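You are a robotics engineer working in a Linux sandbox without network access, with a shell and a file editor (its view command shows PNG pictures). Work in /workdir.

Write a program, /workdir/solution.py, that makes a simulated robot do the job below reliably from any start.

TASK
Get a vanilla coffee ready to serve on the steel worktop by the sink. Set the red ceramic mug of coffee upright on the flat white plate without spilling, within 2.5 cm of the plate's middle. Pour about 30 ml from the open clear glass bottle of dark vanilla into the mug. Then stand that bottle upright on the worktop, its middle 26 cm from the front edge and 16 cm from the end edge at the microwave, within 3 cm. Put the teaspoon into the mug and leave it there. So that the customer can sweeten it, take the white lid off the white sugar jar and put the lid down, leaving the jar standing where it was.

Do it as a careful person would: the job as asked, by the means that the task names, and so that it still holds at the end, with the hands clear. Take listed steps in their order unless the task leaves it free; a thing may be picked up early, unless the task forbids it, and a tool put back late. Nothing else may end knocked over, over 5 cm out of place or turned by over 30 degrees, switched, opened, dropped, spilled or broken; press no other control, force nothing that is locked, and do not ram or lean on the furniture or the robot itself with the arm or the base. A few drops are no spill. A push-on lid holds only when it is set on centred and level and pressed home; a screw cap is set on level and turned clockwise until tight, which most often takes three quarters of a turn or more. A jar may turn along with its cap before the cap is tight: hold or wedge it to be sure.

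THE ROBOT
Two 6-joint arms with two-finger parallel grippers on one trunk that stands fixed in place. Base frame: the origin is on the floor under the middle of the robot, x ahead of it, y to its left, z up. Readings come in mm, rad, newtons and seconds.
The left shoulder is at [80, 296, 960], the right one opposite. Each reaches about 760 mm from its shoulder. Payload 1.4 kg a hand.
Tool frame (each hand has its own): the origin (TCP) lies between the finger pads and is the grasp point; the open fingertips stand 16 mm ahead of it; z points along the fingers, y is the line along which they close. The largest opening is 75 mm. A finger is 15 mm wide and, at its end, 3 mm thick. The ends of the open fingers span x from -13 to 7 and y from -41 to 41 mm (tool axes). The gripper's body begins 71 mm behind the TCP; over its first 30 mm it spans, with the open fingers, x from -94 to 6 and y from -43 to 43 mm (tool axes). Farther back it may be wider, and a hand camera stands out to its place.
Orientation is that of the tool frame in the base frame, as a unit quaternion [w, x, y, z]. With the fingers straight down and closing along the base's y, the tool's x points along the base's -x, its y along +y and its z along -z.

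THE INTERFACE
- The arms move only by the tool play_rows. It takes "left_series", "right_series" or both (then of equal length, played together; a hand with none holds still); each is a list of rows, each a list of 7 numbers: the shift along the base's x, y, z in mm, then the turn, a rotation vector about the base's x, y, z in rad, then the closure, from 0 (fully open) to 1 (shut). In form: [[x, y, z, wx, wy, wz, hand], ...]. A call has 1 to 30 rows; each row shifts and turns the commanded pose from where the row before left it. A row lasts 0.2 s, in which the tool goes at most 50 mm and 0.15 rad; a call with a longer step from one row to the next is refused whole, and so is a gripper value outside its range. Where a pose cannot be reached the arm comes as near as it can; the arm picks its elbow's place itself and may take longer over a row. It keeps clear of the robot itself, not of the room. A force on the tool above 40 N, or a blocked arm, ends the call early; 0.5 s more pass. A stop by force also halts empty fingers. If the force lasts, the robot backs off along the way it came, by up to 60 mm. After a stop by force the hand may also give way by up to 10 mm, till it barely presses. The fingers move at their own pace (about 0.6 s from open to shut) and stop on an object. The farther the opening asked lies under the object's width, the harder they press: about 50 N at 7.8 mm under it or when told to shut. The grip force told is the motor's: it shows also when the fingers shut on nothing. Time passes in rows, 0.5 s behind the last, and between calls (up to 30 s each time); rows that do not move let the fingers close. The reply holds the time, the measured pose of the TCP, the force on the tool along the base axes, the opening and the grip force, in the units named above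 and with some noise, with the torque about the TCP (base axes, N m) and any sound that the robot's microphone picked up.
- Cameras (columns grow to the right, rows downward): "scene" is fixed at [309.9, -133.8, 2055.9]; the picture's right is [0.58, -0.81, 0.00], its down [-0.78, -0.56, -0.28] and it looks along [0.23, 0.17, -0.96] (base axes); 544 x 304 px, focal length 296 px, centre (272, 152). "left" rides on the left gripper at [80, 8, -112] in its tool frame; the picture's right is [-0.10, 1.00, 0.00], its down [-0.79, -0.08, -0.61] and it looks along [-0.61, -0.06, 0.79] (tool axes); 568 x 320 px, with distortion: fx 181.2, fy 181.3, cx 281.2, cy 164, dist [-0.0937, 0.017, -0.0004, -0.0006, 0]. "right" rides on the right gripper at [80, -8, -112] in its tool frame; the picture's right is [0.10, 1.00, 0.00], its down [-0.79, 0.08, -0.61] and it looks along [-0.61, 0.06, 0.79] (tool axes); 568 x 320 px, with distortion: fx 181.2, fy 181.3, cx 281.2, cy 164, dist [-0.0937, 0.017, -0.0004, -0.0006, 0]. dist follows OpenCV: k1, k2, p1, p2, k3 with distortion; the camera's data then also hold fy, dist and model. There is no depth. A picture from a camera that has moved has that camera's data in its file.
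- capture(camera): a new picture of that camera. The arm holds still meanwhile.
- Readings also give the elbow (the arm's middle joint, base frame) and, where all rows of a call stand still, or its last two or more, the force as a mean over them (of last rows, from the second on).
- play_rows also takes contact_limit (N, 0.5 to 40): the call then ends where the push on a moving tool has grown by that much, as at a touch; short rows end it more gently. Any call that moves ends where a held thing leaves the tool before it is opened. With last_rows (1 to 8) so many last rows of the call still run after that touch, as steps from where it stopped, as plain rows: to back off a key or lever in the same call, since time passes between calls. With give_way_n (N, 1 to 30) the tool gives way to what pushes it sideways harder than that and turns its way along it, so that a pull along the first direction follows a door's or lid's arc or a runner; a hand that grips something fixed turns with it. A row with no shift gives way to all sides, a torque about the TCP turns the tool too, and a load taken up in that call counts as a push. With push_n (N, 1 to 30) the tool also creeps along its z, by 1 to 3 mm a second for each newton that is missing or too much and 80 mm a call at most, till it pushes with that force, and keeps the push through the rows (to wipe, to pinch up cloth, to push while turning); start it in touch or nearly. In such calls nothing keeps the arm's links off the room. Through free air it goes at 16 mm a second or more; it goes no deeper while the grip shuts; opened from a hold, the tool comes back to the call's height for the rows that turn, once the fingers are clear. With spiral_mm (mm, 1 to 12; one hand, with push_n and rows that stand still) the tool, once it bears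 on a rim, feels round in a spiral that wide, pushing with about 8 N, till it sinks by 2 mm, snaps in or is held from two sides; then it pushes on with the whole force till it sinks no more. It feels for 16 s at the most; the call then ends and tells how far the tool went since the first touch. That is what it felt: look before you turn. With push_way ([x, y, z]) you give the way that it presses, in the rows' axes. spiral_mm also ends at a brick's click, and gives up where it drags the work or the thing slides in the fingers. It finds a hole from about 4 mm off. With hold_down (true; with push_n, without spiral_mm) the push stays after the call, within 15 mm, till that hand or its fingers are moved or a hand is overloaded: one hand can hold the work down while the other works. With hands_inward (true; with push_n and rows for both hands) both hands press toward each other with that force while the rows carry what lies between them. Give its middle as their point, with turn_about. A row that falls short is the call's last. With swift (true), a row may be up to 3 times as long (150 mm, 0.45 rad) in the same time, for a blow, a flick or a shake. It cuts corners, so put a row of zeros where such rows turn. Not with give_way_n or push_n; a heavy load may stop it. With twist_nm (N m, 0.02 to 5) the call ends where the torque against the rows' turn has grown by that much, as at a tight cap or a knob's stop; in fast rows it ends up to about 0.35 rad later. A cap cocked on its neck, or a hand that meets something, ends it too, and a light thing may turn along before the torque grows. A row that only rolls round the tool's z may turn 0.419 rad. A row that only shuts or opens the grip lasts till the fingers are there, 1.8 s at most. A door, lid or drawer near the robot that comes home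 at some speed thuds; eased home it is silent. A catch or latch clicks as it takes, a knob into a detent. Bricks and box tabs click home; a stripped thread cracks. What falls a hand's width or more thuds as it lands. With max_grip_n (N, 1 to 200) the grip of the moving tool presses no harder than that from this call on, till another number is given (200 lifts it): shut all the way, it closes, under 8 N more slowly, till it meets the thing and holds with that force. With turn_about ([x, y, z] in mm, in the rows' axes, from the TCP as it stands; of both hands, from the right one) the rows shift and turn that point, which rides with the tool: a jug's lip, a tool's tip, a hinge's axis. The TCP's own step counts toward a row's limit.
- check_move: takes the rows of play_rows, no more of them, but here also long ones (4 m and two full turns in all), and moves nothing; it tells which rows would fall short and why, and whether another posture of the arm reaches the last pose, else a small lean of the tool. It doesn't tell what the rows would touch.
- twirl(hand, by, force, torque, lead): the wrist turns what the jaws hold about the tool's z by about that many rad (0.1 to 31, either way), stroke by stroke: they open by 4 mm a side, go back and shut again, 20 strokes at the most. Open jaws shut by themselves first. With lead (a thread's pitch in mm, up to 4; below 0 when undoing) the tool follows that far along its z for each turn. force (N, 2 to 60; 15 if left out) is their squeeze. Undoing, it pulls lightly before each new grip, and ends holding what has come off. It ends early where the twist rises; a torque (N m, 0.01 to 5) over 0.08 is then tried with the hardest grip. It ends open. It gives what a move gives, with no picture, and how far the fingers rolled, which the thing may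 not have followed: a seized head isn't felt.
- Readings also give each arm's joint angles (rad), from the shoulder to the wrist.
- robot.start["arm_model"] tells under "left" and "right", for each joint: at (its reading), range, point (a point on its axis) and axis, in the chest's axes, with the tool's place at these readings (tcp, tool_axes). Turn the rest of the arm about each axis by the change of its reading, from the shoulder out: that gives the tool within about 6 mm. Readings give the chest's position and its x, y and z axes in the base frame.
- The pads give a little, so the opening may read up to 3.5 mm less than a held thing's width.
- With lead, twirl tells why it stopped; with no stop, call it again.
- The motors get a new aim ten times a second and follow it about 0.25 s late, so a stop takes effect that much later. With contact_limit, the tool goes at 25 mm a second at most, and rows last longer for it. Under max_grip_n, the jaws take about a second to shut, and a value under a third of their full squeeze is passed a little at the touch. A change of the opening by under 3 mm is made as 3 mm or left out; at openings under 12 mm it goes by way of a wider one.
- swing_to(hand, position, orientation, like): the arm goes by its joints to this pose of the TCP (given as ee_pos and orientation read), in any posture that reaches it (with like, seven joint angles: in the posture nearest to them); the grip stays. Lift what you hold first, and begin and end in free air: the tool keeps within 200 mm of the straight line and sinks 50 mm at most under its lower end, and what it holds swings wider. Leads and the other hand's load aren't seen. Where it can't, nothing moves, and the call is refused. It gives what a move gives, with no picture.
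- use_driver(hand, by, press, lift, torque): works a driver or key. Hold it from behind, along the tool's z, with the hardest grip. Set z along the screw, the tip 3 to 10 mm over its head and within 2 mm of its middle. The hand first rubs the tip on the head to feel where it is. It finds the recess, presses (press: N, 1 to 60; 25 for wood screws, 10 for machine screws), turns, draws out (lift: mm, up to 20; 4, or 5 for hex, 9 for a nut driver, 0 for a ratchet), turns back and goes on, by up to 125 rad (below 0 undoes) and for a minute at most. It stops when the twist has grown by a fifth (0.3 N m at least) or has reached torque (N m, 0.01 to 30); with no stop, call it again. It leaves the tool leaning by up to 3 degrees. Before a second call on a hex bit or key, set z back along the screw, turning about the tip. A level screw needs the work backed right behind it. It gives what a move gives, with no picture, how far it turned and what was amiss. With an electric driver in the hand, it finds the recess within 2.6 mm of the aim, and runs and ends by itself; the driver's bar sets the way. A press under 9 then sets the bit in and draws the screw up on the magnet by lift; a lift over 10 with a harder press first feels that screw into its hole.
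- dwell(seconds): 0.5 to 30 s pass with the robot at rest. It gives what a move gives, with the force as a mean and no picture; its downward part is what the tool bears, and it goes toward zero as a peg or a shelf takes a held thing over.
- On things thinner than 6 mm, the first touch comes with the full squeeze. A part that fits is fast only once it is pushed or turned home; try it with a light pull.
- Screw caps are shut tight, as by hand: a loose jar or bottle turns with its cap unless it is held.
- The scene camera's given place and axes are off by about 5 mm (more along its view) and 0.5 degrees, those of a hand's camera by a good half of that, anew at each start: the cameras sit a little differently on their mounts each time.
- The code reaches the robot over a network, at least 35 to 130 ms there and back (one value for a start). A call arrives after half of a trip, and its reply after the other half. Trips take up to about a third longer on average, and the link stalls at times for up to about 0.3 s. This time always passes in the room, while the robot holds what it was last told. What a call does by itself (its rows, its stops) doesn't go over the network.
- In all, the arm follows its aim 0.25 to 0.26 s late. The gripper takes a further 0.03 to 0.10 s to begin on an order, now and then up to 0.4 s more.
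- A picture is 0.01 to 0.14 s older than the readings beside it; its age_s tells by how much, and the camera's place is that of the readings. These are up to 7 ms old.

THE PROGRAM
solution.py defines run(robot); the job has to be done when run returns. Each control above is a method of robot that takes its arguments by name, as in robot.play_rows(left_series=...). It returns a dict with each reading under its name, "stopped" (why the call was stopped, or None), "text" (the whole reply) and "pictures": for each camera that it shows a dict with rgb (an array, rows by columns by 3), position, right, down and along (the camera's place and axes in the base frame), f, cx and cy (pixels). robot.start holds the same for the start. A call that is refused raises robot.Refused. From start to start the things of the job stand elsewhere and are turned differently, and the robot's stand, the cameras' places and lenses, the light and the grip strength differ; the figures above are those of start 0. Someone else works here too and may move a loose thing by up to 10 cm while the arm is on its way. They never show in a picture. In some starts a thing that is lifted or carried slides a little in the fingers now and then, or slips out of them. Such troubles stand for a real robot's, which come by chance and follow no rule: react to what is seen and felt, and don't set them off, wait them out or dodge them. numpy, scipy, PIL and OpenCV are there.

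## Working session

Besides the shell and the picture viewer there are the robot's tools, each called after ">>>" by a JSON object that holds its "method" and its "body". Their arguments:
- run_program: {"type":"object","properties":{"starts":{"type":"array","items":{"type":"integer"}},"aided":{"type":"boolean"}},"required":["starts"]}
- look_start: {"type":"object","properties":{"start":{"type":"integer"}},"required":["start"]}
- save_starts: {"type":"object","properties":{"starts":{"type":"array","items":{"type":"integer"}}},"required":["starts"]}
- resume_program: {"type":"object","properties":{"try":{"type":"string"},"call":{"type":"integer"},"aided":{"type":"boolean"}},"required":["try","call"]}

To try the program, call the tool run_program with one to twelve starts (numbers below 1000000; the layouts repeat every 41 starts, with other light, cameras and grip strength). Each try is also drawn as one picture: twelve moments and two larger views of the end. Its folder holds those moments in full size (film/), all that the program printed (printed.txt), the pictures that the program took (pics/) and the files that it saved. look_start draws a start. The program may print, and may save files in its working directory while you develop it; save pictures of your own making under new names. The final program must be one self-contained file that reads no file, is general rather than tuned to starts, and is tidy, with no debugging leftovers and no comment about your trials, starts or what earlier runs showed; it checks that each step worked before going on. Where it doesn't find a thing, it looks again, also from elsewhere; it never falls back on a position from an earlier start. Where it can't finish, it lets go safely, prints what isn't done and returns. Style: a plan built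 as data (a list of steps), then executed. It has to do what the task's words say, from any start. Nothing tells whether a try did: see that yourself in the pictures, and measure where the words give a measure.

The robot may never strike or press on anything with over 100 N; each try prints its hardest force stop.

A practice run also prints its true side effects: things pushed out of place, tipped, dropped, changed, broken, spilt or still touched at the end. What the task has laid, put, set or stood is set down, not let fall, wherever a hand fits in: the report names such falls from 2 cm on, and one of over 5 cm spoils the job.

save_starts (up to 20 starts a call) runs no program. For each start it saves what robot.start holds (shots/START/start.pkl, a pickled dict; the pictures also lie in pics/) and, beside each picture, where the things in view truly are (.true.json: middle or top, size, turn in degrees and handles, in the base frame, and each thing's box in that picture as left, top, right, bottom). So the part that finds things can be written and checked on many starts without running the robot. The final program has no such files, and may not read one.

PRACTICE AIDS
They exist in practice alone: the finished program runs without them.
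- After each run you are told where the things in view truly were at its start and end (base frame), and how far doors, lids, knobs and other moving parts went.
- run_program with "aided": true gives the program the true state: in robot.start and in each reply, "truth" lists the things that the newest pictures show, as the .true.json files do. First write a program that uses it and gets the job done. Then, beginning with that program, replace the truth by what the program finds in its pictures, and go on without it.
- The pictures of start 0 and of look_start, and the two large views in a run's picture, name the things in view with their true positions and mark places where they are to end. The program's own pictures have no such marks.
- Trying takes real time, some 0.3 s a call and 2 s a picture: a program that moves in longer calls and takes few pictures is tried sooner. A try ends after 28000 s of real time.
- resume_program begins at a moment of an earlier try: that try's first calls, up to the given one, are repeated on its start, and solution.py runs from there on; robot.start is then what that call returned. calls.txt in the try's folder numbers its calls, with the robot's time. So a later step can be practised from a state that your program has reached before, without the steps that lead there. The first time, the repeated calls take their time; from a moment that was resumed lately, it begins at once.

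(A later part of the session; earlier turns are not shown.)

```bash
cd /workdir && cat src/c_see.py
```

```text
# ---------------------------------------------------------------- pictures

TOP = 910.0     # the worktop's height


class Camera:
    """A camera and its errors: its turn and shift on the mount, then its arm's joint offsets."""

    def __init__(self, name, arm=None):
        self.name, self.arm = name, arm
        self.spread = np.array([0.2] * 3 + [2] * 3 + [0.6, 0.7, 0.9, 2, 2.5, 3] if arm else
                               [0.4] * 3 + [4, 4, 8])
        self.errors = np.zeros(len(self.spread))

    def correct(self, change):
        self.errors = self.errors + change
        if self.arm:
            self.arm.offsets = self.errors[6:]

    def locate(self, told):
        """The true pose for a told one, and how each error turns it and shifts it."""
        frames = []
        if self.arm:
            read = solve_joints(self.name, told @ inv(self.arm.mount))[0]
            frames = joint_frames(self.name, read + self.arm.misreading(read))
            told = frames[-1] @ self.arm.mount
        pose = told @ shift(*self.errors[3:6]) @ twist(self.errors[:3])
        axes = [frame[:3, axis] for frame, axis in zip(frames, JOINT_AXES)]
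        swings = [np.radians(np.cross(axis, origin(pose) - origin(frame)))
                  for axis, frame in zip(axes, frames)]
        return (pose, np.column_stack([pose[:3, :3], np.zeros((3, 3))] + axes),
                np.column_stack([np.zeros((3, 3)), pose[:3, :3]] + swings))


class View:
    """One picture with its camera's pose, its edges and its colours."""

    def __init__(self, camera, picture, screens):
        self.camera, self.told = camera, camera_pose(picture)
        self.focal = np.array([picture["f"], picture.get("fy", picture["f"])])
        self.centre = np.array([picture["cx"], picture["cy"]])
        self.lens = np.array(picture.get("dist", np.zeros(5)), float)
        self.rgb = picture["rgb"].astype(np.float32)
        self.height, self.width = self.rgb.shape[:2]
        self.locate()
        self.rays = self.pixel_rays(4)
        self.screened = self.range_map(screens)
        self.edges, self.colours = edge_map(self.rgb), colour_maps(self.rgb)
        self.segments = self.lines()
        self.shadows = {}       # thing: its range map

    def locate(self):
        self.pose, self.turns, self.shifts = self.camera.locate(self.told)

    def pixel_rays(self, step):
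        rows, across = np.mgrid[:self.height:step, :self.width:step] + (step - 1) / 2
        matrix = np.column_stack([np.vstack([np.diag(self.focal), (0, 0)]), (*self.centre, 1)])
        flat = cv2.undistortPointsIter(columns(across, rows).reshape(-1, 1, 2), matrix, self.lens,
                                       None, None, (cv2.TERM_CRITERIA_COUNT, 30, 0))
        rays = columns(*flat.reshape(*rows.shape, 2).transpose(2, 0, 1), 1)
        return rays / norm(rays, axis=-1, keepdims=True)

    def range_map(self, balls):
        """For every fourth pixel, how far it is to the nearest of the balls."""
        balls = placed(inv(self.pose), balls)
        balls = balls[norm(balls[:, :3], axis=1) > balls[:, 3] + 10]
        along = self.rays @ balls[:, :3].T
        hit = (along > 0) & ((balls[:, :3] ** 2).sum(1) - along ** 2 < (balls[:, 3] + 3) ** 2)
        ranges = np.where(hit, along, 1e4).min(-1, initial=1e4).astype(np.float32)
        return cv2.erode(cv2.morphologyEx(ranges, cv2.MORPH_OPEN, np.ones((5, 5))), np.ones((2, 2)))

    def project(self, points):
        """The pixel columns and rows of points that are given in the camera's frame."""
        depth = np.maximum(points[..., 2], 1)
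        x, y = np.clip(points[..., 0] / depth, -4, 4), np.clip(points[..., 1] / depth, -4, 4)
        k1, k2, p1, p2, k3 = self.lens
        square = x * x + y * y
        gain = 1 + square * (k1 + square * (k2 + square * k3)) + 2 * (p1 * y + p2 * x)
        return (self.focal[0] * (x * gain + p2 * square) + self.centre[0],
                self.focal[1] * (y * gain + p1 * square) + self.centre[1])

    def shows(self, points, across, rows, ranges):
        inside = (across > 2) & (across < self.width - 3) & (rows > 2) & (rows < self.height - 3)
        screen = ranges[np.clip(rows / 4, 0, ranges.shape[0] - 1).astype(int),
                        np.clip(across / 4, 0, ranges.shape[1] - 1).astype(int)]
        return inside & (points[..., 2] > 20) & (screen ** 2 > np.einsum("...i,...i", points, points))

    def lines(self):
        """The straight edges: their planes' normals, their middles' rays, their lengths in px."""
        focal = 1.1 * self.focal[0]
        half = np.array([self.width, self.height]) * (0.67 if self.lens.any() else 0.55)
        rows, across = np.mgrid[-half[1]:half[1], -half[0]:half[0]]
        grey = sampled(cv2.GaussianBlur(self.rgb.mean(2), (0, 0), 0.5),
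                       *self.project(columns(across, rows, focal)))
        light = np.log(grey + 25)
        detail = np.tanh(4 * (light - cv2.GaussianBlur(light, (0, 0), 6)))
        found = cv2.createLineSegmentDetector().detect((128 + 126 * detail).astype(np.uint8))[0]
        ends = (np.zeros((0, 2, 2)) if found is None else found.reshape(-1, 2, 2)) - half
        lengths = norm(ends[:, 0] - ends[:, 1], axis=1)
        rays = columns(ends[..., 0], ends[..., 1], focal)
        middles = rays.mean(1) / norm(rays.mean(1), axis=1, keepdims=True)
        normals = np.cross(rays[:, 0], rays[:, 1])
        keep = (lengths > 12) & self.shows(5000 * middles, *self.project(5000 * middles), self.screened)
        return normals[keep] / norm(normals[keep], axis=1, keepdims=True), middles[keep], lengths[keep]

    def squareness(self, slack):
        """The turn by which the straight edges miss the base's axes, and how firmly they tell it."""
        normals, middles, lengths = self.segments
        normals = normals @ self.pose[:3, :3].T
        sines = np.sqrt(np.maximum(1 - (middles @ self.pose[:3, :3].T) ** 2, 0.05))
        line, axis = np.arange(len(normals)), np.abs(normals / sines).argmin(1)
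        miss = np.degrees(normals / sines)[line, axis]
        slope = np.cross(normals, np.eye(3)[axis]) / sines[line, axis, None]
        weight = (np.minimum(lengths, 120) / 19 / (1 + (miss / np.hypot(slack, 15 / lengths)) ** 2)) ** 2
        doubt = inv(slope.T @ (slope * weight[:, None]) + 1e-6 * np.eye(3))
        return doubt @ slope.T @ (weight * miss), inv(doubt + 0.25 ** 2 * np.eye(3))


def sampled(image, across, rows):
    """The image's values at a two-dimensional array of places."""
    return cv2.remap(image, across.astype(np.float32), rows.astype(np.float32),
                     cv2.INTER_LINEAR, borderMode=cv2.BORDER_REPLICATE)


def edge_map(rgb):
    """Per pixel, the edge's strength times (cos, sin) of twice its normal's angle."""
    light = np.log(cv2.GaussianBlur(rgb, (0, 0), 0.6) + 20)
    dx, dy = (cv2.Scharr(light, cv2.CV_32F, *order) / 32 for order in ((1, 0), (0, 1)))
    doubled = np.dstack([(dx * dx - dy * dy).mean(2), (2 * dx * dy).mean(2)])
    strength = np.sqrt(norm(doubled, axis=2, keepdims=True)) + 1e-6
    sharp = doubled / (strength * (strength + 0.035))
    return 0.6 * sharp + 0.6 * cv2.GaussianBlur(sharp, (0, 0), 1.8)


def colour_maps(rgb):
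    """Per pixel, how well (0 to 1) it fits each colour's name."""
    smooth = cv2.GaussianBlur(rgb, (0, 0), 0.7) + 8
    level = smooth.mean(2)
    plain = (level > 50) & (level < 235)
    cast = np.median((smooth / level[..., None])[plain], axis=0) if plain.any() else np.ones(3)
    red, green, blue = np.log(smooth / cast.astype(np.float32)).transpose(2, 0, 1)
    light = np.log(level) - cv2.blur(np.log(level), (61, 61))
    speck = np.maximum(*(cv2.morphologyEx(np.log(level), kind, np.ones((13, 13)))
                         for kind in (cv2.MORPH_TOPHAT, cv2.MORPH_BLACKHAT)))

    def rising(value, low, high):
        return np.clip((value - low) / (high - low), 0, 1)

    tinted = rising(np.maximum(np.abs(red - green), np.abs(green - blue)), 0.12, 0.3)
    return {"red": rising(red - np.maximum(green, blue), 0.3, 0.7),
            "green": rising(green - np.maximum(red, blue), 0.15, 0.45),
            "beige": rising(green - blue, 0.04, 0.16) * (1 - rising(np.abs(red - green), 0.15, 0.3)),
            "white": rising(light, -0.3, 0.5) * (1 - tinted),
            "dark": rising(-light, 0.1, 0.8),
            "speck": cv2.GaussianBlur(rising(speck, 0.06, 0.25), (0, 0), 0.8)}


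# ---------------------------------------------------------------- the things' shapes

@dataclass(frozen=True)
class Round:
    """A thing that is round about its z, with its foot at z = 0."""
    profile: tuple          # (height, radius) from the foot up
    rims: tuple             # (height, radius) of circles that show from above
    bands: tuple            # (height, radius) of circles that show on the near side
    colour: str
    coloured: tuple         # between these heights
    weight: float = 0.0     # N

    @property
    def height(self):
        return self.profile[-1][0]

    @property
    def radius(self):
        return max(radius for _, radius in self.profile)

    def radius_at(self, height):
        return np.interp(height, *zip(*self.profile))

    def posts(self):
        """Upright cylinders that enclose it, as (x, y, top, radius)."""
        tops = (0.75 * self.height, self.height) if self.profile[-1][1] < 0.5 * self.radius else (self.height,)
        return columns(0, 0, tops, (self.radius, 0.7 * self.radius)[:len(tops)])

    def balls(self):
        """Balls that fill it."""
        size = min(self.radius, self.height / 2, 16)
        balls = []
        for height in np.linspace(size, self.height - size, int(np.ceil(self.height / size / 1.5))):
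            radius = self.radius_at(height + size / 2)
            for ring in np.arange(max(radius - size, 0), -1e-6, -2.5 * size):
                angles = np.linspace(0, 360, int(ring / 3.5) + 1, endpoint=False)
                balls.append(columns(ring * cos(angles), ring * sin(angles), height, min(size, radius)))
        return np.vstack(balls)

    def outline(self, eye, fine):
        """Points and tangents of the edges seen from the eye, and which of them face it."""
        toward, away, up = bearing(eye[:, :1], eye[:, 1:2]), norm(eye[:, :2], axis=1)[:, None], eye[:, 2:]
        parts = []
        count = int(self.height / 14 * fine) if self.height > 25 else 0
        heights = (np.arange(count) + 0.5) / max(count, 1) * self.height
        radii = self.radius_at(heights)
        slopes = (self.radius_at(heights + 2) - self.radius_at(heights - 2)) / 4
        graze = (radii + slopes * (up - heights)) / np.maximum(away, 1)
        for sign in (-1, 1):
            angle = toward + sign * np.degrees(np.arccos(np.clip(graze, -1, 1)))
            x, y = cos(angle), sin(angle)
            parts.append((columns(radii * x, radii * y, heights), columns(slopes * x, slopes * y, 1),
                          np.abs(graze) < 0.95))
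        for height, radius in self.rims + self.bands:
            count = int(np.clip(radius / 2.5, 8, 28) * fine)
            rim = (height, radius) in self.rims
            angle = np.linspace(-180, 180, count, endpoint=False) if rim else np.linspace(-70, 70, count // 2)
            x, y = cos(toward + angle), sin(toward + angle)
            facing = (away * cos(angle) > 1.3 * radius) | (rim & (up > height))
            parts.append((columns(radius * x, radius * y, height), columns(-y, x, 0), facing))
        return [np.concatenate(part, 1) for part in zip(*parts)]

    def patches(self, eye):
        """Points on its coloured surface, and points just beside it."""
        toward = bearing(eye[:, :1], eye[:, 1:2])
        if self.height < 25:
            heights, angles = combos([self.height], np.arange(0, 360, 45))
            on, off = 0.8 * self.radius, self.radius + 10
            beside = angles
        else:
            heights, angles = combos(np.linspace(*self.coloured, 3), [-40, -15, 15, 40])
            on, off = self.radius_at(heights), self.radius_at(heights) + 10
            beside = 90 * np.sign(angles)
        return (columns(on * cos(toward + angles), on * sin(toward + angles), heights),
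                columns(off * cos(toward + beside), off * sin(toward + beside), heights))


class Spoon:
    """The teaspoon: its bowl's middle is over the origin and its handle runs along -x."""
    # Along, half width and height of its edge, from the bowl's tip to the handle's end.
    edge = np.array([(22, 0, 10), (19, 7, 10), (10, 12.5, 9.5), (-3, 14.7, 9), (-16, 12.5, 9.5),
                     (-26, 5, 11.5), (-35, 2.7, 13), (-50, 3, 10.5), (-70, 3.3, 7), (-90, 4.2, 4),
                     (-112, 5.5, 2), (-118, 2, 2)], float)
    height, radius, colour, weight = 14, 15, "speck", 0.2

    def at(self, along):
        return np.array([np.interp(-along, -self.edge[:, 0], column) for column in self.edge.T]).T

    def posts(self):
        return np.array([(x, 0, 13, 8 if x < -20 else 15) for x in range(6, -118, -20)], float)

    def balls(self):
        along, width, height = self.at(np.array([12, 0, -12, *range(-28, -119, -11)])).T
        return columns(along, 0, np.maximum(height - 2, width * 0.8), np.maximum(width * 0.8, 4))

    def outline(self, eye, fine):
        along = np.concatenate([np.linspace(21, -23, 6 * fine), np.linspace(-34, -114, 7 * fine)])
        sides = np.array([(1, 1, 1), (1, -1, 1)])[:, None]
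        points = (self.at(along) * sides).reshape(-1, 3)
        tangents = ((self.at(along + 1) - self.at(along - 1)) * sides).reshape(-1, 3)
        return points, tangents / norm(tangents, axis=1)[:, None], np.ones((len(eye), len(points)))

    def patches(self, eye):
        on = [(16, 0), (7, 10), (7, -10), (-10, 10), (-10, -10), (-3, 0),
              (-35, 0), (-55, 0), (-75, 0), (-90, 0), (-102, 0), (-113, 0)]
        off = [(40, 0), (55, 0), (-138, 0), (-153, 0), (22, 30), (22, -30), (-20, 28), (-20, -28),
               (-60, 22), (-60, -22), (-105, 20), (-105, -20)]
        return (columns(along, across, self.at(along)[:, 2])
                for along, across in map(np.transpose, (on, off)))


JAR_BODY = ((0, 31), (5, 31.5), (42, 31.5), (57, 24.3), (85, 22.4), (118, 28.2))
SPOON_BOWL = Round(((0, 14), (7, 14)), (), (), "speck", (0, 7))
SHAPES = {
    "mug": Round(((0, 35), (6, 36), (95, 39.5)), ((95, 38),), ((1, 35),), "red", (15, 80), 4.8),
    "soap": Round(((0, 33), (123, 33), (141, 20), (153, 12), (190, 10)), (), ((0, 33),), "green", (8, 125)),
    "plate": Round(((0, 70), (20, 100)), ((19.5, 100),), (), "white", (0, 20)),
    "jar": Round(JAR_BODY + ((119.5, 33), (145, 33)), ((144.5, 32.5),), ((0, 31), (119.5, 33)),
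                 None, (90, 140), 2.2),
    "bowl": Round(((0, 36), (8, 36), (33, 62.5), (50, 69.5), (66, 75.5)), ((66, 75.5),), ((0, 36),),
                  None, (35, 62)),
    "bottle": Round(((0, 23.5), (4, 24.5), (90, 24.5), (110, 22), (128, 15), (140, 11.5), (154, 11.5)),
                    ((154, 11),), ((1, 23.5), (18.5, 24.5), (70, 24.5)), "beige", (25, 64), 2.1),
    "spoon": Spoon(),
    "cap": Round(((0, 14.5), (16, 14.5)), ((16, 14.5),), ((0, 14.5),), "dark", (0, 16)),
    "open jar": Round(JAR_BODY + ((135, 28.5),), ((135, 28),), ((0, 31),), None, (0, 0), 2.0),
    "lid": Round(((0, 33), (25.5, 33)), ((25, 32.5),), ((0, 33),), "white", (5, 22), 0.2),
}
MUG_RIM, MUG_FLOOR, PLATE_FLOOR, LID_SEAT = 95.0, 7.0, 9.0, 119.5      # heights
HANDLE_POSTS = np.array([(50, 0, 88, 11), (66, 0, 88, 11)], float)      # in the mug's frame
HANDLE_BALLS = np.array([(50, 0, 80, 9), (66, 0, 72, 9), (70, 0, 55, 9), (62, 0, 36, 9), (47, 0, 26, 9)], float)


def eye_in(local):
    """Where the camera is in a thing's frame, given that frame's poses in the camera's."""
    return -np.einsum("nij,ni->nj", local[:, :3, :3], origin(local))


def colour_fit(view, shape, poses, ranges):
    """How much better the shape's colour fits on it than beside it (up to 1), at each pose."""
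    if not shape.colour:
        return np.zeros(len(poses))
    local = inv(view.pose) @ poses
    on, off = (placed(local, patch) for patch in shape.patches(eye_in(local)))
    colour, pixels = view.colours[shape.colour], view.project(on)
    contrast = sampled(colour, *pixels) - sampled(colour, *view.project(off))
    return (contrast * view.shows(on, *pixels, ranges)).mean(1)


def edge_fit(view, shape, poses, ranges, fine=1):
    """The share of the shape's outline that lies on edges, and the share that would show."""
    local = inv(view.pose) @ poses
    points, tangents, facing = shape.outline(eye_in(local), fine)
    ahead, points = placed(local, points + tangents), placed(local, points)
    across, rows = view.project(points)
    dx, dy = np.subtract(view.project(ahead), (across, rows))
    edge = sampled(view.edges, across, rows)
    fit = (edge[..., 0] * (dy * dy - dx * dx) - edge[..., 1] * 2 * dx * dy) / (dx * dx + dy * dy + 1e-9)
    weight = facing * view.shows(points, across, rows, ranges) / np.maximum(facing.sum(1), 1)[:, None]
    return (weight * fit).sum(1), weight.sum(1)


def best_fit(score, spread, rounds=6, count=120):
    """The parameters that score best, sought by narrowing a cloud of trials around zero."""
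    random = np.random.default_rng(0)
    middle, cloud = np.zeros(len(spread)), np.diag(np.square(spread, dtype=float))
    for _ in range(rounds):
        trials = random.multivariate_normal(middle, cloud, count)
        best = trials[np.argsort(-score(trials))[:count // 8]]
        cloud = 0.8 * (best - middle).T @ (best - middle) / len(best) + 0.03 * cloud
        middle = best.mean(0)
    return middle


def worktop_edge(views, axis, places, span):
    """Where the plain worktop begins, going inward through the places along x or y (axis 0, 1)."""
    along, inward = np.meshgrid(np.linspace(*span, 80), places, indexing="ij")
    grid = columns(inward, along, TOP) if axis == 0 else columns(along, inward, TOP)
    votes = np.zeros(len(places))
    for view in views:
        points = placed(inv(view.pose), grid)
        pixels = view.project(points)
        light = np.log(sampled(view.rgb, *pixels).mean(2) + 15)
        step = np.tanh(ndimage.gaussian_filter1d(light, 1.5, axis=1, order=1) / 0.03)
        shown = view.shows(points, *pixels, view.screened)
        line = (step * shown).sum(0) / (shown.sum(0) + 15)
        beyond = np.roll(ndimage.maximum_filter1d(np.abs(line), 25), -20)
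        votes += ndimage.gaussian_filter1d(np.maximum(np.maximum(line, -0.6 * line) - beyond, 0), 2)
    return places[votes.argmax()]


def bottle_wall(view, pose):
    """The fine pattern on the bottle's wall toward -x, in rows of 1 mm from 20 mm under its foot."""
    angle, height = np.meshgrid(np.arange(124, 237, 2), np.arange(-20, 86))
    points = placed(inv(view.pose) @ pose, columns(24.5 * cos(angle), 24.5 * sin(angle), height))
    light = np.log(sampled(view.rgb, *view.project(points)).mean(2) + 20)
    return light - cv2.GaussianBlur(light, (0, 0), 5)


def slide_between(before, after):
    """By how many mm the label and the liquid lie lower in one such pattern than in another."""
    fits = cv2.matchTemplate(after, before[50:96, 10:-10], cv2.TM_CCOEFF_NORMED).max(1)
    slides = 50 - np.arange(len(fits))
    return slides[np.argmax(fits - np.abs(slides) / 500)]


def mug_bore(depth):
    """The mug's inner radius at a depth under its rim."""
    return 35.7 - 0.035 * depth


def coffee_depths(view, mug):
    """How far under the rim the dark coffee meets the pale far wall, all along it; NaN if hidden."""
    eye = origin(inv(mug) @ view.pose)
    depth, angle = np.meshgrid(np.arange(12, 75, 0.1), bearing(*-eye[:2]) + np.linspace(-60, 60, 61))
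    wall = columns(mug_bore(depth) * cos(angle), mug_bore(depth) * sin(angle), MUG_RIM - depth)
    at_rim = wall + (eye - wall) * (depth / (eye[2] - wall[..., 2]))[..., None]
    points = placed(inv(view.pose) @ mug, wall)
    pixels = view.project(points)
    shown = (norm(at_rim[..., :2], axis=-1) < mug_bore(0) - 2) & view.shows(points, *pixels, view.screened)
    light = ndimage.gaussian_filter(sampled(view.rgb, *pixels).mean(2), (0.7, 3))
    mean = ndimage.uniform_filter1d(light, 40)
    above, below = np.roll(mean, 40, 1), np.roll(mean, -25, 1)
    edge = (light < 0.68 * above) & (below < 0.55 * above) & ndimage.minimum_filter1d(shown, 60) & (depth > 20)
    return np.where(edge.any(1), depth[0, edge.argmax(1)], np.nan)


def coffee_gain(before, after):
    """How many ml lie between two readings of the coffee's depths; NaN if too little of it shows."""
    both = ~np.isnan(before + after)
    if both.sum() < 8:
        return np.nan
    return np.median((np.pi * mug_bore((before + after) / 2) ** 2 * (before - after))[both]) / 1000
```

```bash
cd /workdir && cat src/d_world.py
```

```text
# ---------------------------------------------------------------- what stands where

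# The things in the order in which they are sought, with the least score that counts as seen.
LEAST = {"plate": 0.4, "mug": 0.35, "soap": 0.22, "jar": 0.22, "open jar": 0.2, "bowl": 0.22,
         "bottle": 0.17, "lid": 0.38, "spoon": 0.45, "cap": 0.25}
LANDMARKS = ("plate", "mug", "soap", "jar", "bottle")
MOVED = 16.0        # a thing that shows farther than this from its place has been moved


@dataclass(eq=False)
class Thing:
    """A thing for as long as it stays in one place."""
    name: str
    pose: np.ndarray
    seen: bool = False      # whether pictures bear this place out

    @property
    def shape(self):
        return SHAPES[self.name]

    @property
    def middle(self):
        return origin(self.pose @ shift(z=self.shape.height / 2))

    @property
    def upright(self):
        return self.pose[2, 2] > 0.9

    def balls(self):
        return placed(self.pose, self.shape.balls())


class World:
    """Keeps the cameras' errors and the things' places in agreement with the pictures."""

    def __init__(self, robot, arms):
        self.robot, self.arms = robot, arms
        self.cameras = {name: Camera(name, arms.get(name)) for name in ("scene", *arms)}
        self.views = []         # the latest pictures
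        self.things = {}        # by name; what a hand holds is not among them
        self.corner = None      # where the worktop's front edge meets its end edge
        self.kept_free = NO_BALLS       # room in which nothing is to be put aside
        self.bare_mug = None    # a view of the mug from before the spoon was taken

    def take(self, camera):
        picture = self.robot.capture(camera=camera)["pictures"][camera]
        return View(self.cameras[camera], picture, np.vstack([arm.balls() for arm in self.arms.values()]))

    def put(self, name, pose, seen=False):
        self.things[name] = Thing(name, pose, seen)

    def on_worktop(self, x, y, margin):
        """Whether places lie this far inside the flat part between the microwave and the sink."""
        depth, length = x - self.corner[0], self.corner[1] - y
        return ((depth > margin) & (depth < 570 - margin) & (length > margin) &
                ((length < 760 - margin) | (depth < 80 - margin)))

    def find_corner(self):
        front = worktop_edge(self.views, 0, np.arange(200, 700, 2.0), (-400, 200))
        end = worktop_edge(self.views, 1, np.arange(820, 0, -2.0), (front + 10, front + 400))
        self.corner = np.array([front, end])

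    def find_all(self, names):
        """Seeks the things all over the worktop, and corrects the cameras by what they show."""
        if "spoon" in self.things:
            self.recheck(self.things["spoon"])
        before, sightings, names = self.things, [], names - ({"spoon"} if self.spoon_is_in() else set())
        self.things = {name: thing for name, thing in before.items() if name not in names}
        self.adjust([], (4, 3, 2, 1.5, 1, 0.7, 0.5, 0.4))
        self.find_corner()
        for name in (name for name in LEAST if name in names):
            pose, score = self.search(name, self.corner + (0, -850), self.corner + (610, 0))
            if name in before and name != "spoon":
                pose[:3, :3] = before[name].pose[:3, :3]
            self.put(name, pose, score > LEAST[name])
            thing = self.things[name]
            if thing.seen and name in LANDMARKS:
                steps = [(view, self.sight(thing, view)) for view in self.views]
                sightings += [(thing, view, placed(inv(view.pose), thing.middle[None] + step)[0])
                              for view, step in steps if step is not None]
                self.adjust(sightings, (0.5, 0.4, 0.4))
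        self.find_corner()
        self.find_handle()

    def adjust(self, sightings, slacks):
        """Corrects the cameras and the things' places together, by robust least squares."""
        cameras = list(self.cameras.values())
        ends = np.cumsum([0] + [len(camera.errors) for camera in cameras])
        slots = {camera: slice(*ends[index:index + 2]) for index, camera in enumerate(cameras)}
        things = list(dict.fromkeys(thing for thing, _, _ in sightings))
        spread = np.concatenate([camera.spread for camera in cameras] + [np.full(2 * len(things), 15.0)])
        for slack in slacks:
            errors = np.concatenate([camera.errors for camera in cameras] + [np.zeros(2 * len(things))])
            terms = []
            for view in self.views:
                slope = np.zeros((3, len(spread)))
                slope[:, slots[view.camera]] = view.turns
                terms.append((slope, *view.squareness(slack)))
            for thing, view, sighting in sightings:
                ray = view.pose[:3, :3] @ sighting
                slope = np.zeros((3, len(spread)))
                slope[:, slots[view.camera]] = view.shifts + np.radians(np.cross(view.turns.T, ray).T)
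                slope[:2, ends[-1] + 2 * things.index(thing):][:, :2] = -np.eye(2)
                miss, firm = origin(view.pose) + ray - thing.middle, firmness(view, thing, ray)
                terms.append((slope, miss, firm / (1 + miss @ firm @ miss / 9)))
            change = -np.linalg.solve(
                np.diag(spread ** -2) + sum(slope.T @ firm @ slope for slope, _, firm in terms),
                errors / spread ** 2 + sum(slope.T @ firm @ miss for slope, miss, firm in terms))
            for camera in cameras:
                camera.correct(change[slots[camera]])
            for thing, step in zip(things, change[ends[-1]:].reshape(-1, 2)):
                thing.pose = shift(*step) @ thing.pose
            for view in self.views:
                view.locate()

    def ranges(self, view, name):
        """The view's range map of the arms and of all things but the named one."""
        others = [thing for thing in self.things.values() if thing.name != name]
        for thing in others:
            if thing not in view.shadows:
                view.shadows[thing] = view.range_map(thing.balls())
        shadows = np.min([view.screened + 1e4] + [view.shadows[thing] for thing in others], axis=0)
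        if SHAPES[name].radius < 20:        # a small thing is lost next to a large one's outline
            shadows = cv2.erode(shadows, np.ones((3, 3))) - 60
        return np.minimum(view.screened, shadows)

    def shown(self, thing, view):
        """The share of the thing that the view would show."""
        return edge_fit(view, thing.shape, thing.pose[None], self.ranges(view, thing.name))[1][0]

    def scorer(self, name, views, fine=1):
        """A function that tells how well the views bear out the thing at each of some poses."""
        shape, ranges = SHAPES[name], [self.ranges(view, name) for view in views]

        def score(poses):
            fit, shown = np.sum([edge_fit(view, shape, poses, screen, fine)
                                 for view, screen in zip(views, ranges)], axis=0)
            colour = sum(colour_fit(view, shape, poses, screen) for view, screen in zip(views, ranges))
            share = 0.67 if name == "spoon" else 0.33
            ends = placed(poses, Spoon.edge[[3, -1]])
            inside = self.on_worktop(ends[..., 0], ends[..., 1], -5).all(1) | (name != "spoon")
            return inside * 1.5 * ((1 - share) * fit + share * colour) / (0.7 * shown + 0.1 + 0.3 * len(views))
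        return score

    def search(self, name, low, high):
        """The best pose for a thing between two corners of the worktop, and its score."""
        shape, score = SHAPES[name], self.scorer(name, self.views)
        x, y = combos(*(np.arange(start, end, 6.0) for start, end in zip(low, high)))
        poses, free = shift(x, y, TOP), self.on_worktop(x, y, -5)
        for other in self.things.values():
            distance = apart(poses, other.pose)
            if (name, other.name) == ("mug", "plate"):
                poses[distance < 80, 2, 3] += PLATE_FLOOR
            elif other.name not in (name, "spoon") and other.pose[2, 3] < TOP + 2:
                free &= distance > 0.8 * (shape.radius + other.shape.radius)
        poses = poses[free]
        if shape.colour:
            probe = SPOON_BOWL if name == "spoon" else shape
            colour = sum(colour_fit(view, probe, poses, self.ranges(view, name)) for view in self.views)
            poses = poses[np.argsort(-colour)[:120 if name == "spoon" else 2000]]
        if name == "spoon":
            poses = (poses[:, None] @ turn(2, np.arange(0, 360, 6))).reshape(-1, 4, 4)
        scores = np.concatenate([score(part) for part in np.array_split(poses, len(poses) // 2000 + 1)])
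        found, marks = [], poses @ shift(-80 * (name == "spoon"))
        for _ in range(4):
            best = scores.argmax()
            scores[apart(marks, marks[best]) < 20] = -1
            found.append(self.polish(name, self.views, poses[best]))
        return max(found, key=lambda pair: pair[1])

    def polish(self, name, views, pose):
        """The best pose close to the given one, and its score."""
        score = self.scorer(name, views, 2)

        def moved(trials):
            return shift(*trials.T[:2]) @ pose @ turn(2, trials.T[2] * (name == "spoon"))
        pose = moved(best_fit(lambda trials: score(moved(trials)), [4] * 3, 4, 64))
        return pose, score(pose[None])[0]

    def sight(self, thing, view):
        """The step from the thing's place to where this one view puts it; None if it does not show."""
        if self.shown(thing, view) < 0.55:
            return None
        return step_to_fit(view, thing.shape, thing.pose, self.ranges(view, thing.name), 0)

    def regauge(self, arm):
        """Corrects the arm's grasp by where its own camera shows the foot of the held thing."""
        view, pose = self.take(arm.side), arm.held_pose
        ranges = view.range_map(arm_balls(arm.side, arm.joints, arm.opening))
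        step = step_to_fit(view, SHAPES[arm.held], pose, ranges, 0.7)
        if step is not None:
            arm.grasp = arm.grasp.moved(shift(*-step @ pose[:3, :3]))

    def held_wall(self, arm):
        """The pattern that the held bottle shows to the hand's own camera."""
        return bottle_wall(self.take(arm.side), arm.held_pose @ turn(2, heading(arm.grasp.tool)))

    def close_up(self, thing, view):
        """The thing's pose as the hand with this camera will meet it."""
        step = self.sight(thing, view)
        if step is None:
            if not thing.seen:
                raise Trouble(f"the {thing.name} does not show from close by")
            return thing.pose
        firm = firmness(view, thing, thing.middle - origin(view.pose))
        return shift(*np.linalg.solve(firm + np.eye(3) / 9, firm @ step)) @ thing.pose

    def find_handle(self):
        """Turns the mug to where red stands out from its body."""
        mug, angles = self.things["mug"], np.arange(0, 360, 5)
        votes = 0.15 * cos(angles)
        for view in self.views:
            points = placed(inv(view.pose) @ mug.pose @ turn(2, angles), HANDLE_BALLS[:, :3])
            pixels = view.project(points)
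            beside = np.where(view.range_map(mug.balls()) < 1e4, 0, view.screened)
            votes += (sampled(view.colours["red"], *pixels) * view.shows(points, *pixels, beside)).mean(1)
        votes = ndimage.gaussian_filter1d(votes, 1, mode="wrap")
        mug.pose = mug.pose @ turn(2, angles[votes.argmax()])

    def identify(self, name, names):
        """Which of the names the latest pictures give a thing; it is kept under that one."""
        pose = self.things.pop(name).pose
        name = max(names, key=lambda name: self.polish(name, self.views, pose)[1])
        self.put(name, pose, True)
        return name

    def spoon_is_in(self):
        return "spoon" in self.things and self.things["spoon"].seen and not self.things["spoon"].upright

    def rim_change(self):
        """How much the fixed camera's picture has changed where a spoon would lean on the mug's rim."""
        view = self.latest("scene")
        way, out = np.meshgrid(np.arange(0, 360, 4), np.arange(12, 52, 3))
        cone = columns(out * cos(way), out * sin(way), MUG_RIM + 1.8 * (out - 36))
        points = placed(inv(view.pose), cone + origin(self.things["mug"].pose))
        pixels = view.project(points)
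        before, after = (np.log(sampled(one.rgb, *pixels).mean(2) + 30) for one in (self.bare_mug, view))
        change = np.abs(after - before - np.median(after - before))
        return (change * view.shows(points, *pixels, view.screened)).mean(0).max()

    def recheck(self, thing):
        """Follows a thing by the latest pictures; tells whether it is no longer where it was."""
        if not thing.upright:
            thing.seen = thing.seen or self.rim_change() > 0.3
            return False
        name, place = thing.name, origin(thing.pose)[:2]
        views = [view for view in self.views if self.shown(thing, view) > 0.5]
        if not views:
            return False
        pose, score = self.polish(name, views, thing.pose)
        if score < 1.5 * LEAST[name]:
            elsewhere, better = self.search(name, place - 125, place + 125)
            if better > max(1.3 * score, LEAST[name]):
                pose, score = elsewhere, better
                if name != "spoon":
                    pose[:3, :3] = thing.pose[:3, :3]
        was_seen, thing.seen = thing.seen, score > LEAST[name]
        moved = thing.seen and apart(pose, thing.pose) > MOVED
        if moved or thing.seen and not was_seen:
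            self.put(name, pose, True)
        return moved

    def look(self, first="scene", enough=None):
        """Tells whether anything was moved; it stops at a picture that plainly shows the thing named."""
        self.views = []
        for camera in sorted(self.cameras, key=lambda camera: camera != first):
            self.views.append(self.take(camera))
            if enough and self.plainly_there(self.things[enough], self.views[-1]):
                return False
        moved = [self.recheck(thing) for thing in list(self.things.values())]
        if "mug" in self.things:
            self.find_handle()
        return any(moved)

    def plainly_there(self, thing, view):
        if any(arm.pins for arm in self.arms.values()):
            return True
        if self.shown(thing, view) < 0.5:
            return False
        pose, score = self.polish(thing.name, [view], thing.pose)
        return score > 1.5 * LEAST[thing.name] and apart(pose, thing.pose) < MOVED

    def latest(self, camera):
        return next(view for view in self.views if view.camera.name == camera)


def step_to_fit(view, shape, pose, ranges, lean):
    """The step of a shape's foot that fits it to the view, if any does; it may also lean a little."""
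    def score(trials):
        x, y, z, forward, sideways = trials.T
        poses = shift(x, y, z) @ pose @ turn(0, lean * forward) @ turn(1, lean * sideways)
        fit, shown = edge_fit(view, shape, poses, ranges, 2)
        return (fit / np.maximum(shown, 0.6) + 0.3 * colour_fit(view, shape, poses, ranges)
                - 0.004 * ((trials / 5) ** 2).sum(1))
    best = best_fit(score, [5] * 5, *((8, 200) if lean else (6, 120)))
    return best[:3] if score(best[None])[0] > 0.3 else None


def firmness(view, thing, ray):
    """How firmly a sighting along this ray fixes a thing: well across the ray, less along it."""
    distance = norm(ray)
    pixel = distance / view.focal[0]
    across = np.hypot(0.5 * pixel, 0.7)
    along = np.hypot(0.5 * pixel / thing.shape.radius, 0.015) * distance
    lengthwise = np.outer(ray, ray) / distance ** 2
    return (np.eye(3) - lengthwise) / across ** 2 + lengthwise / along ** 2
```

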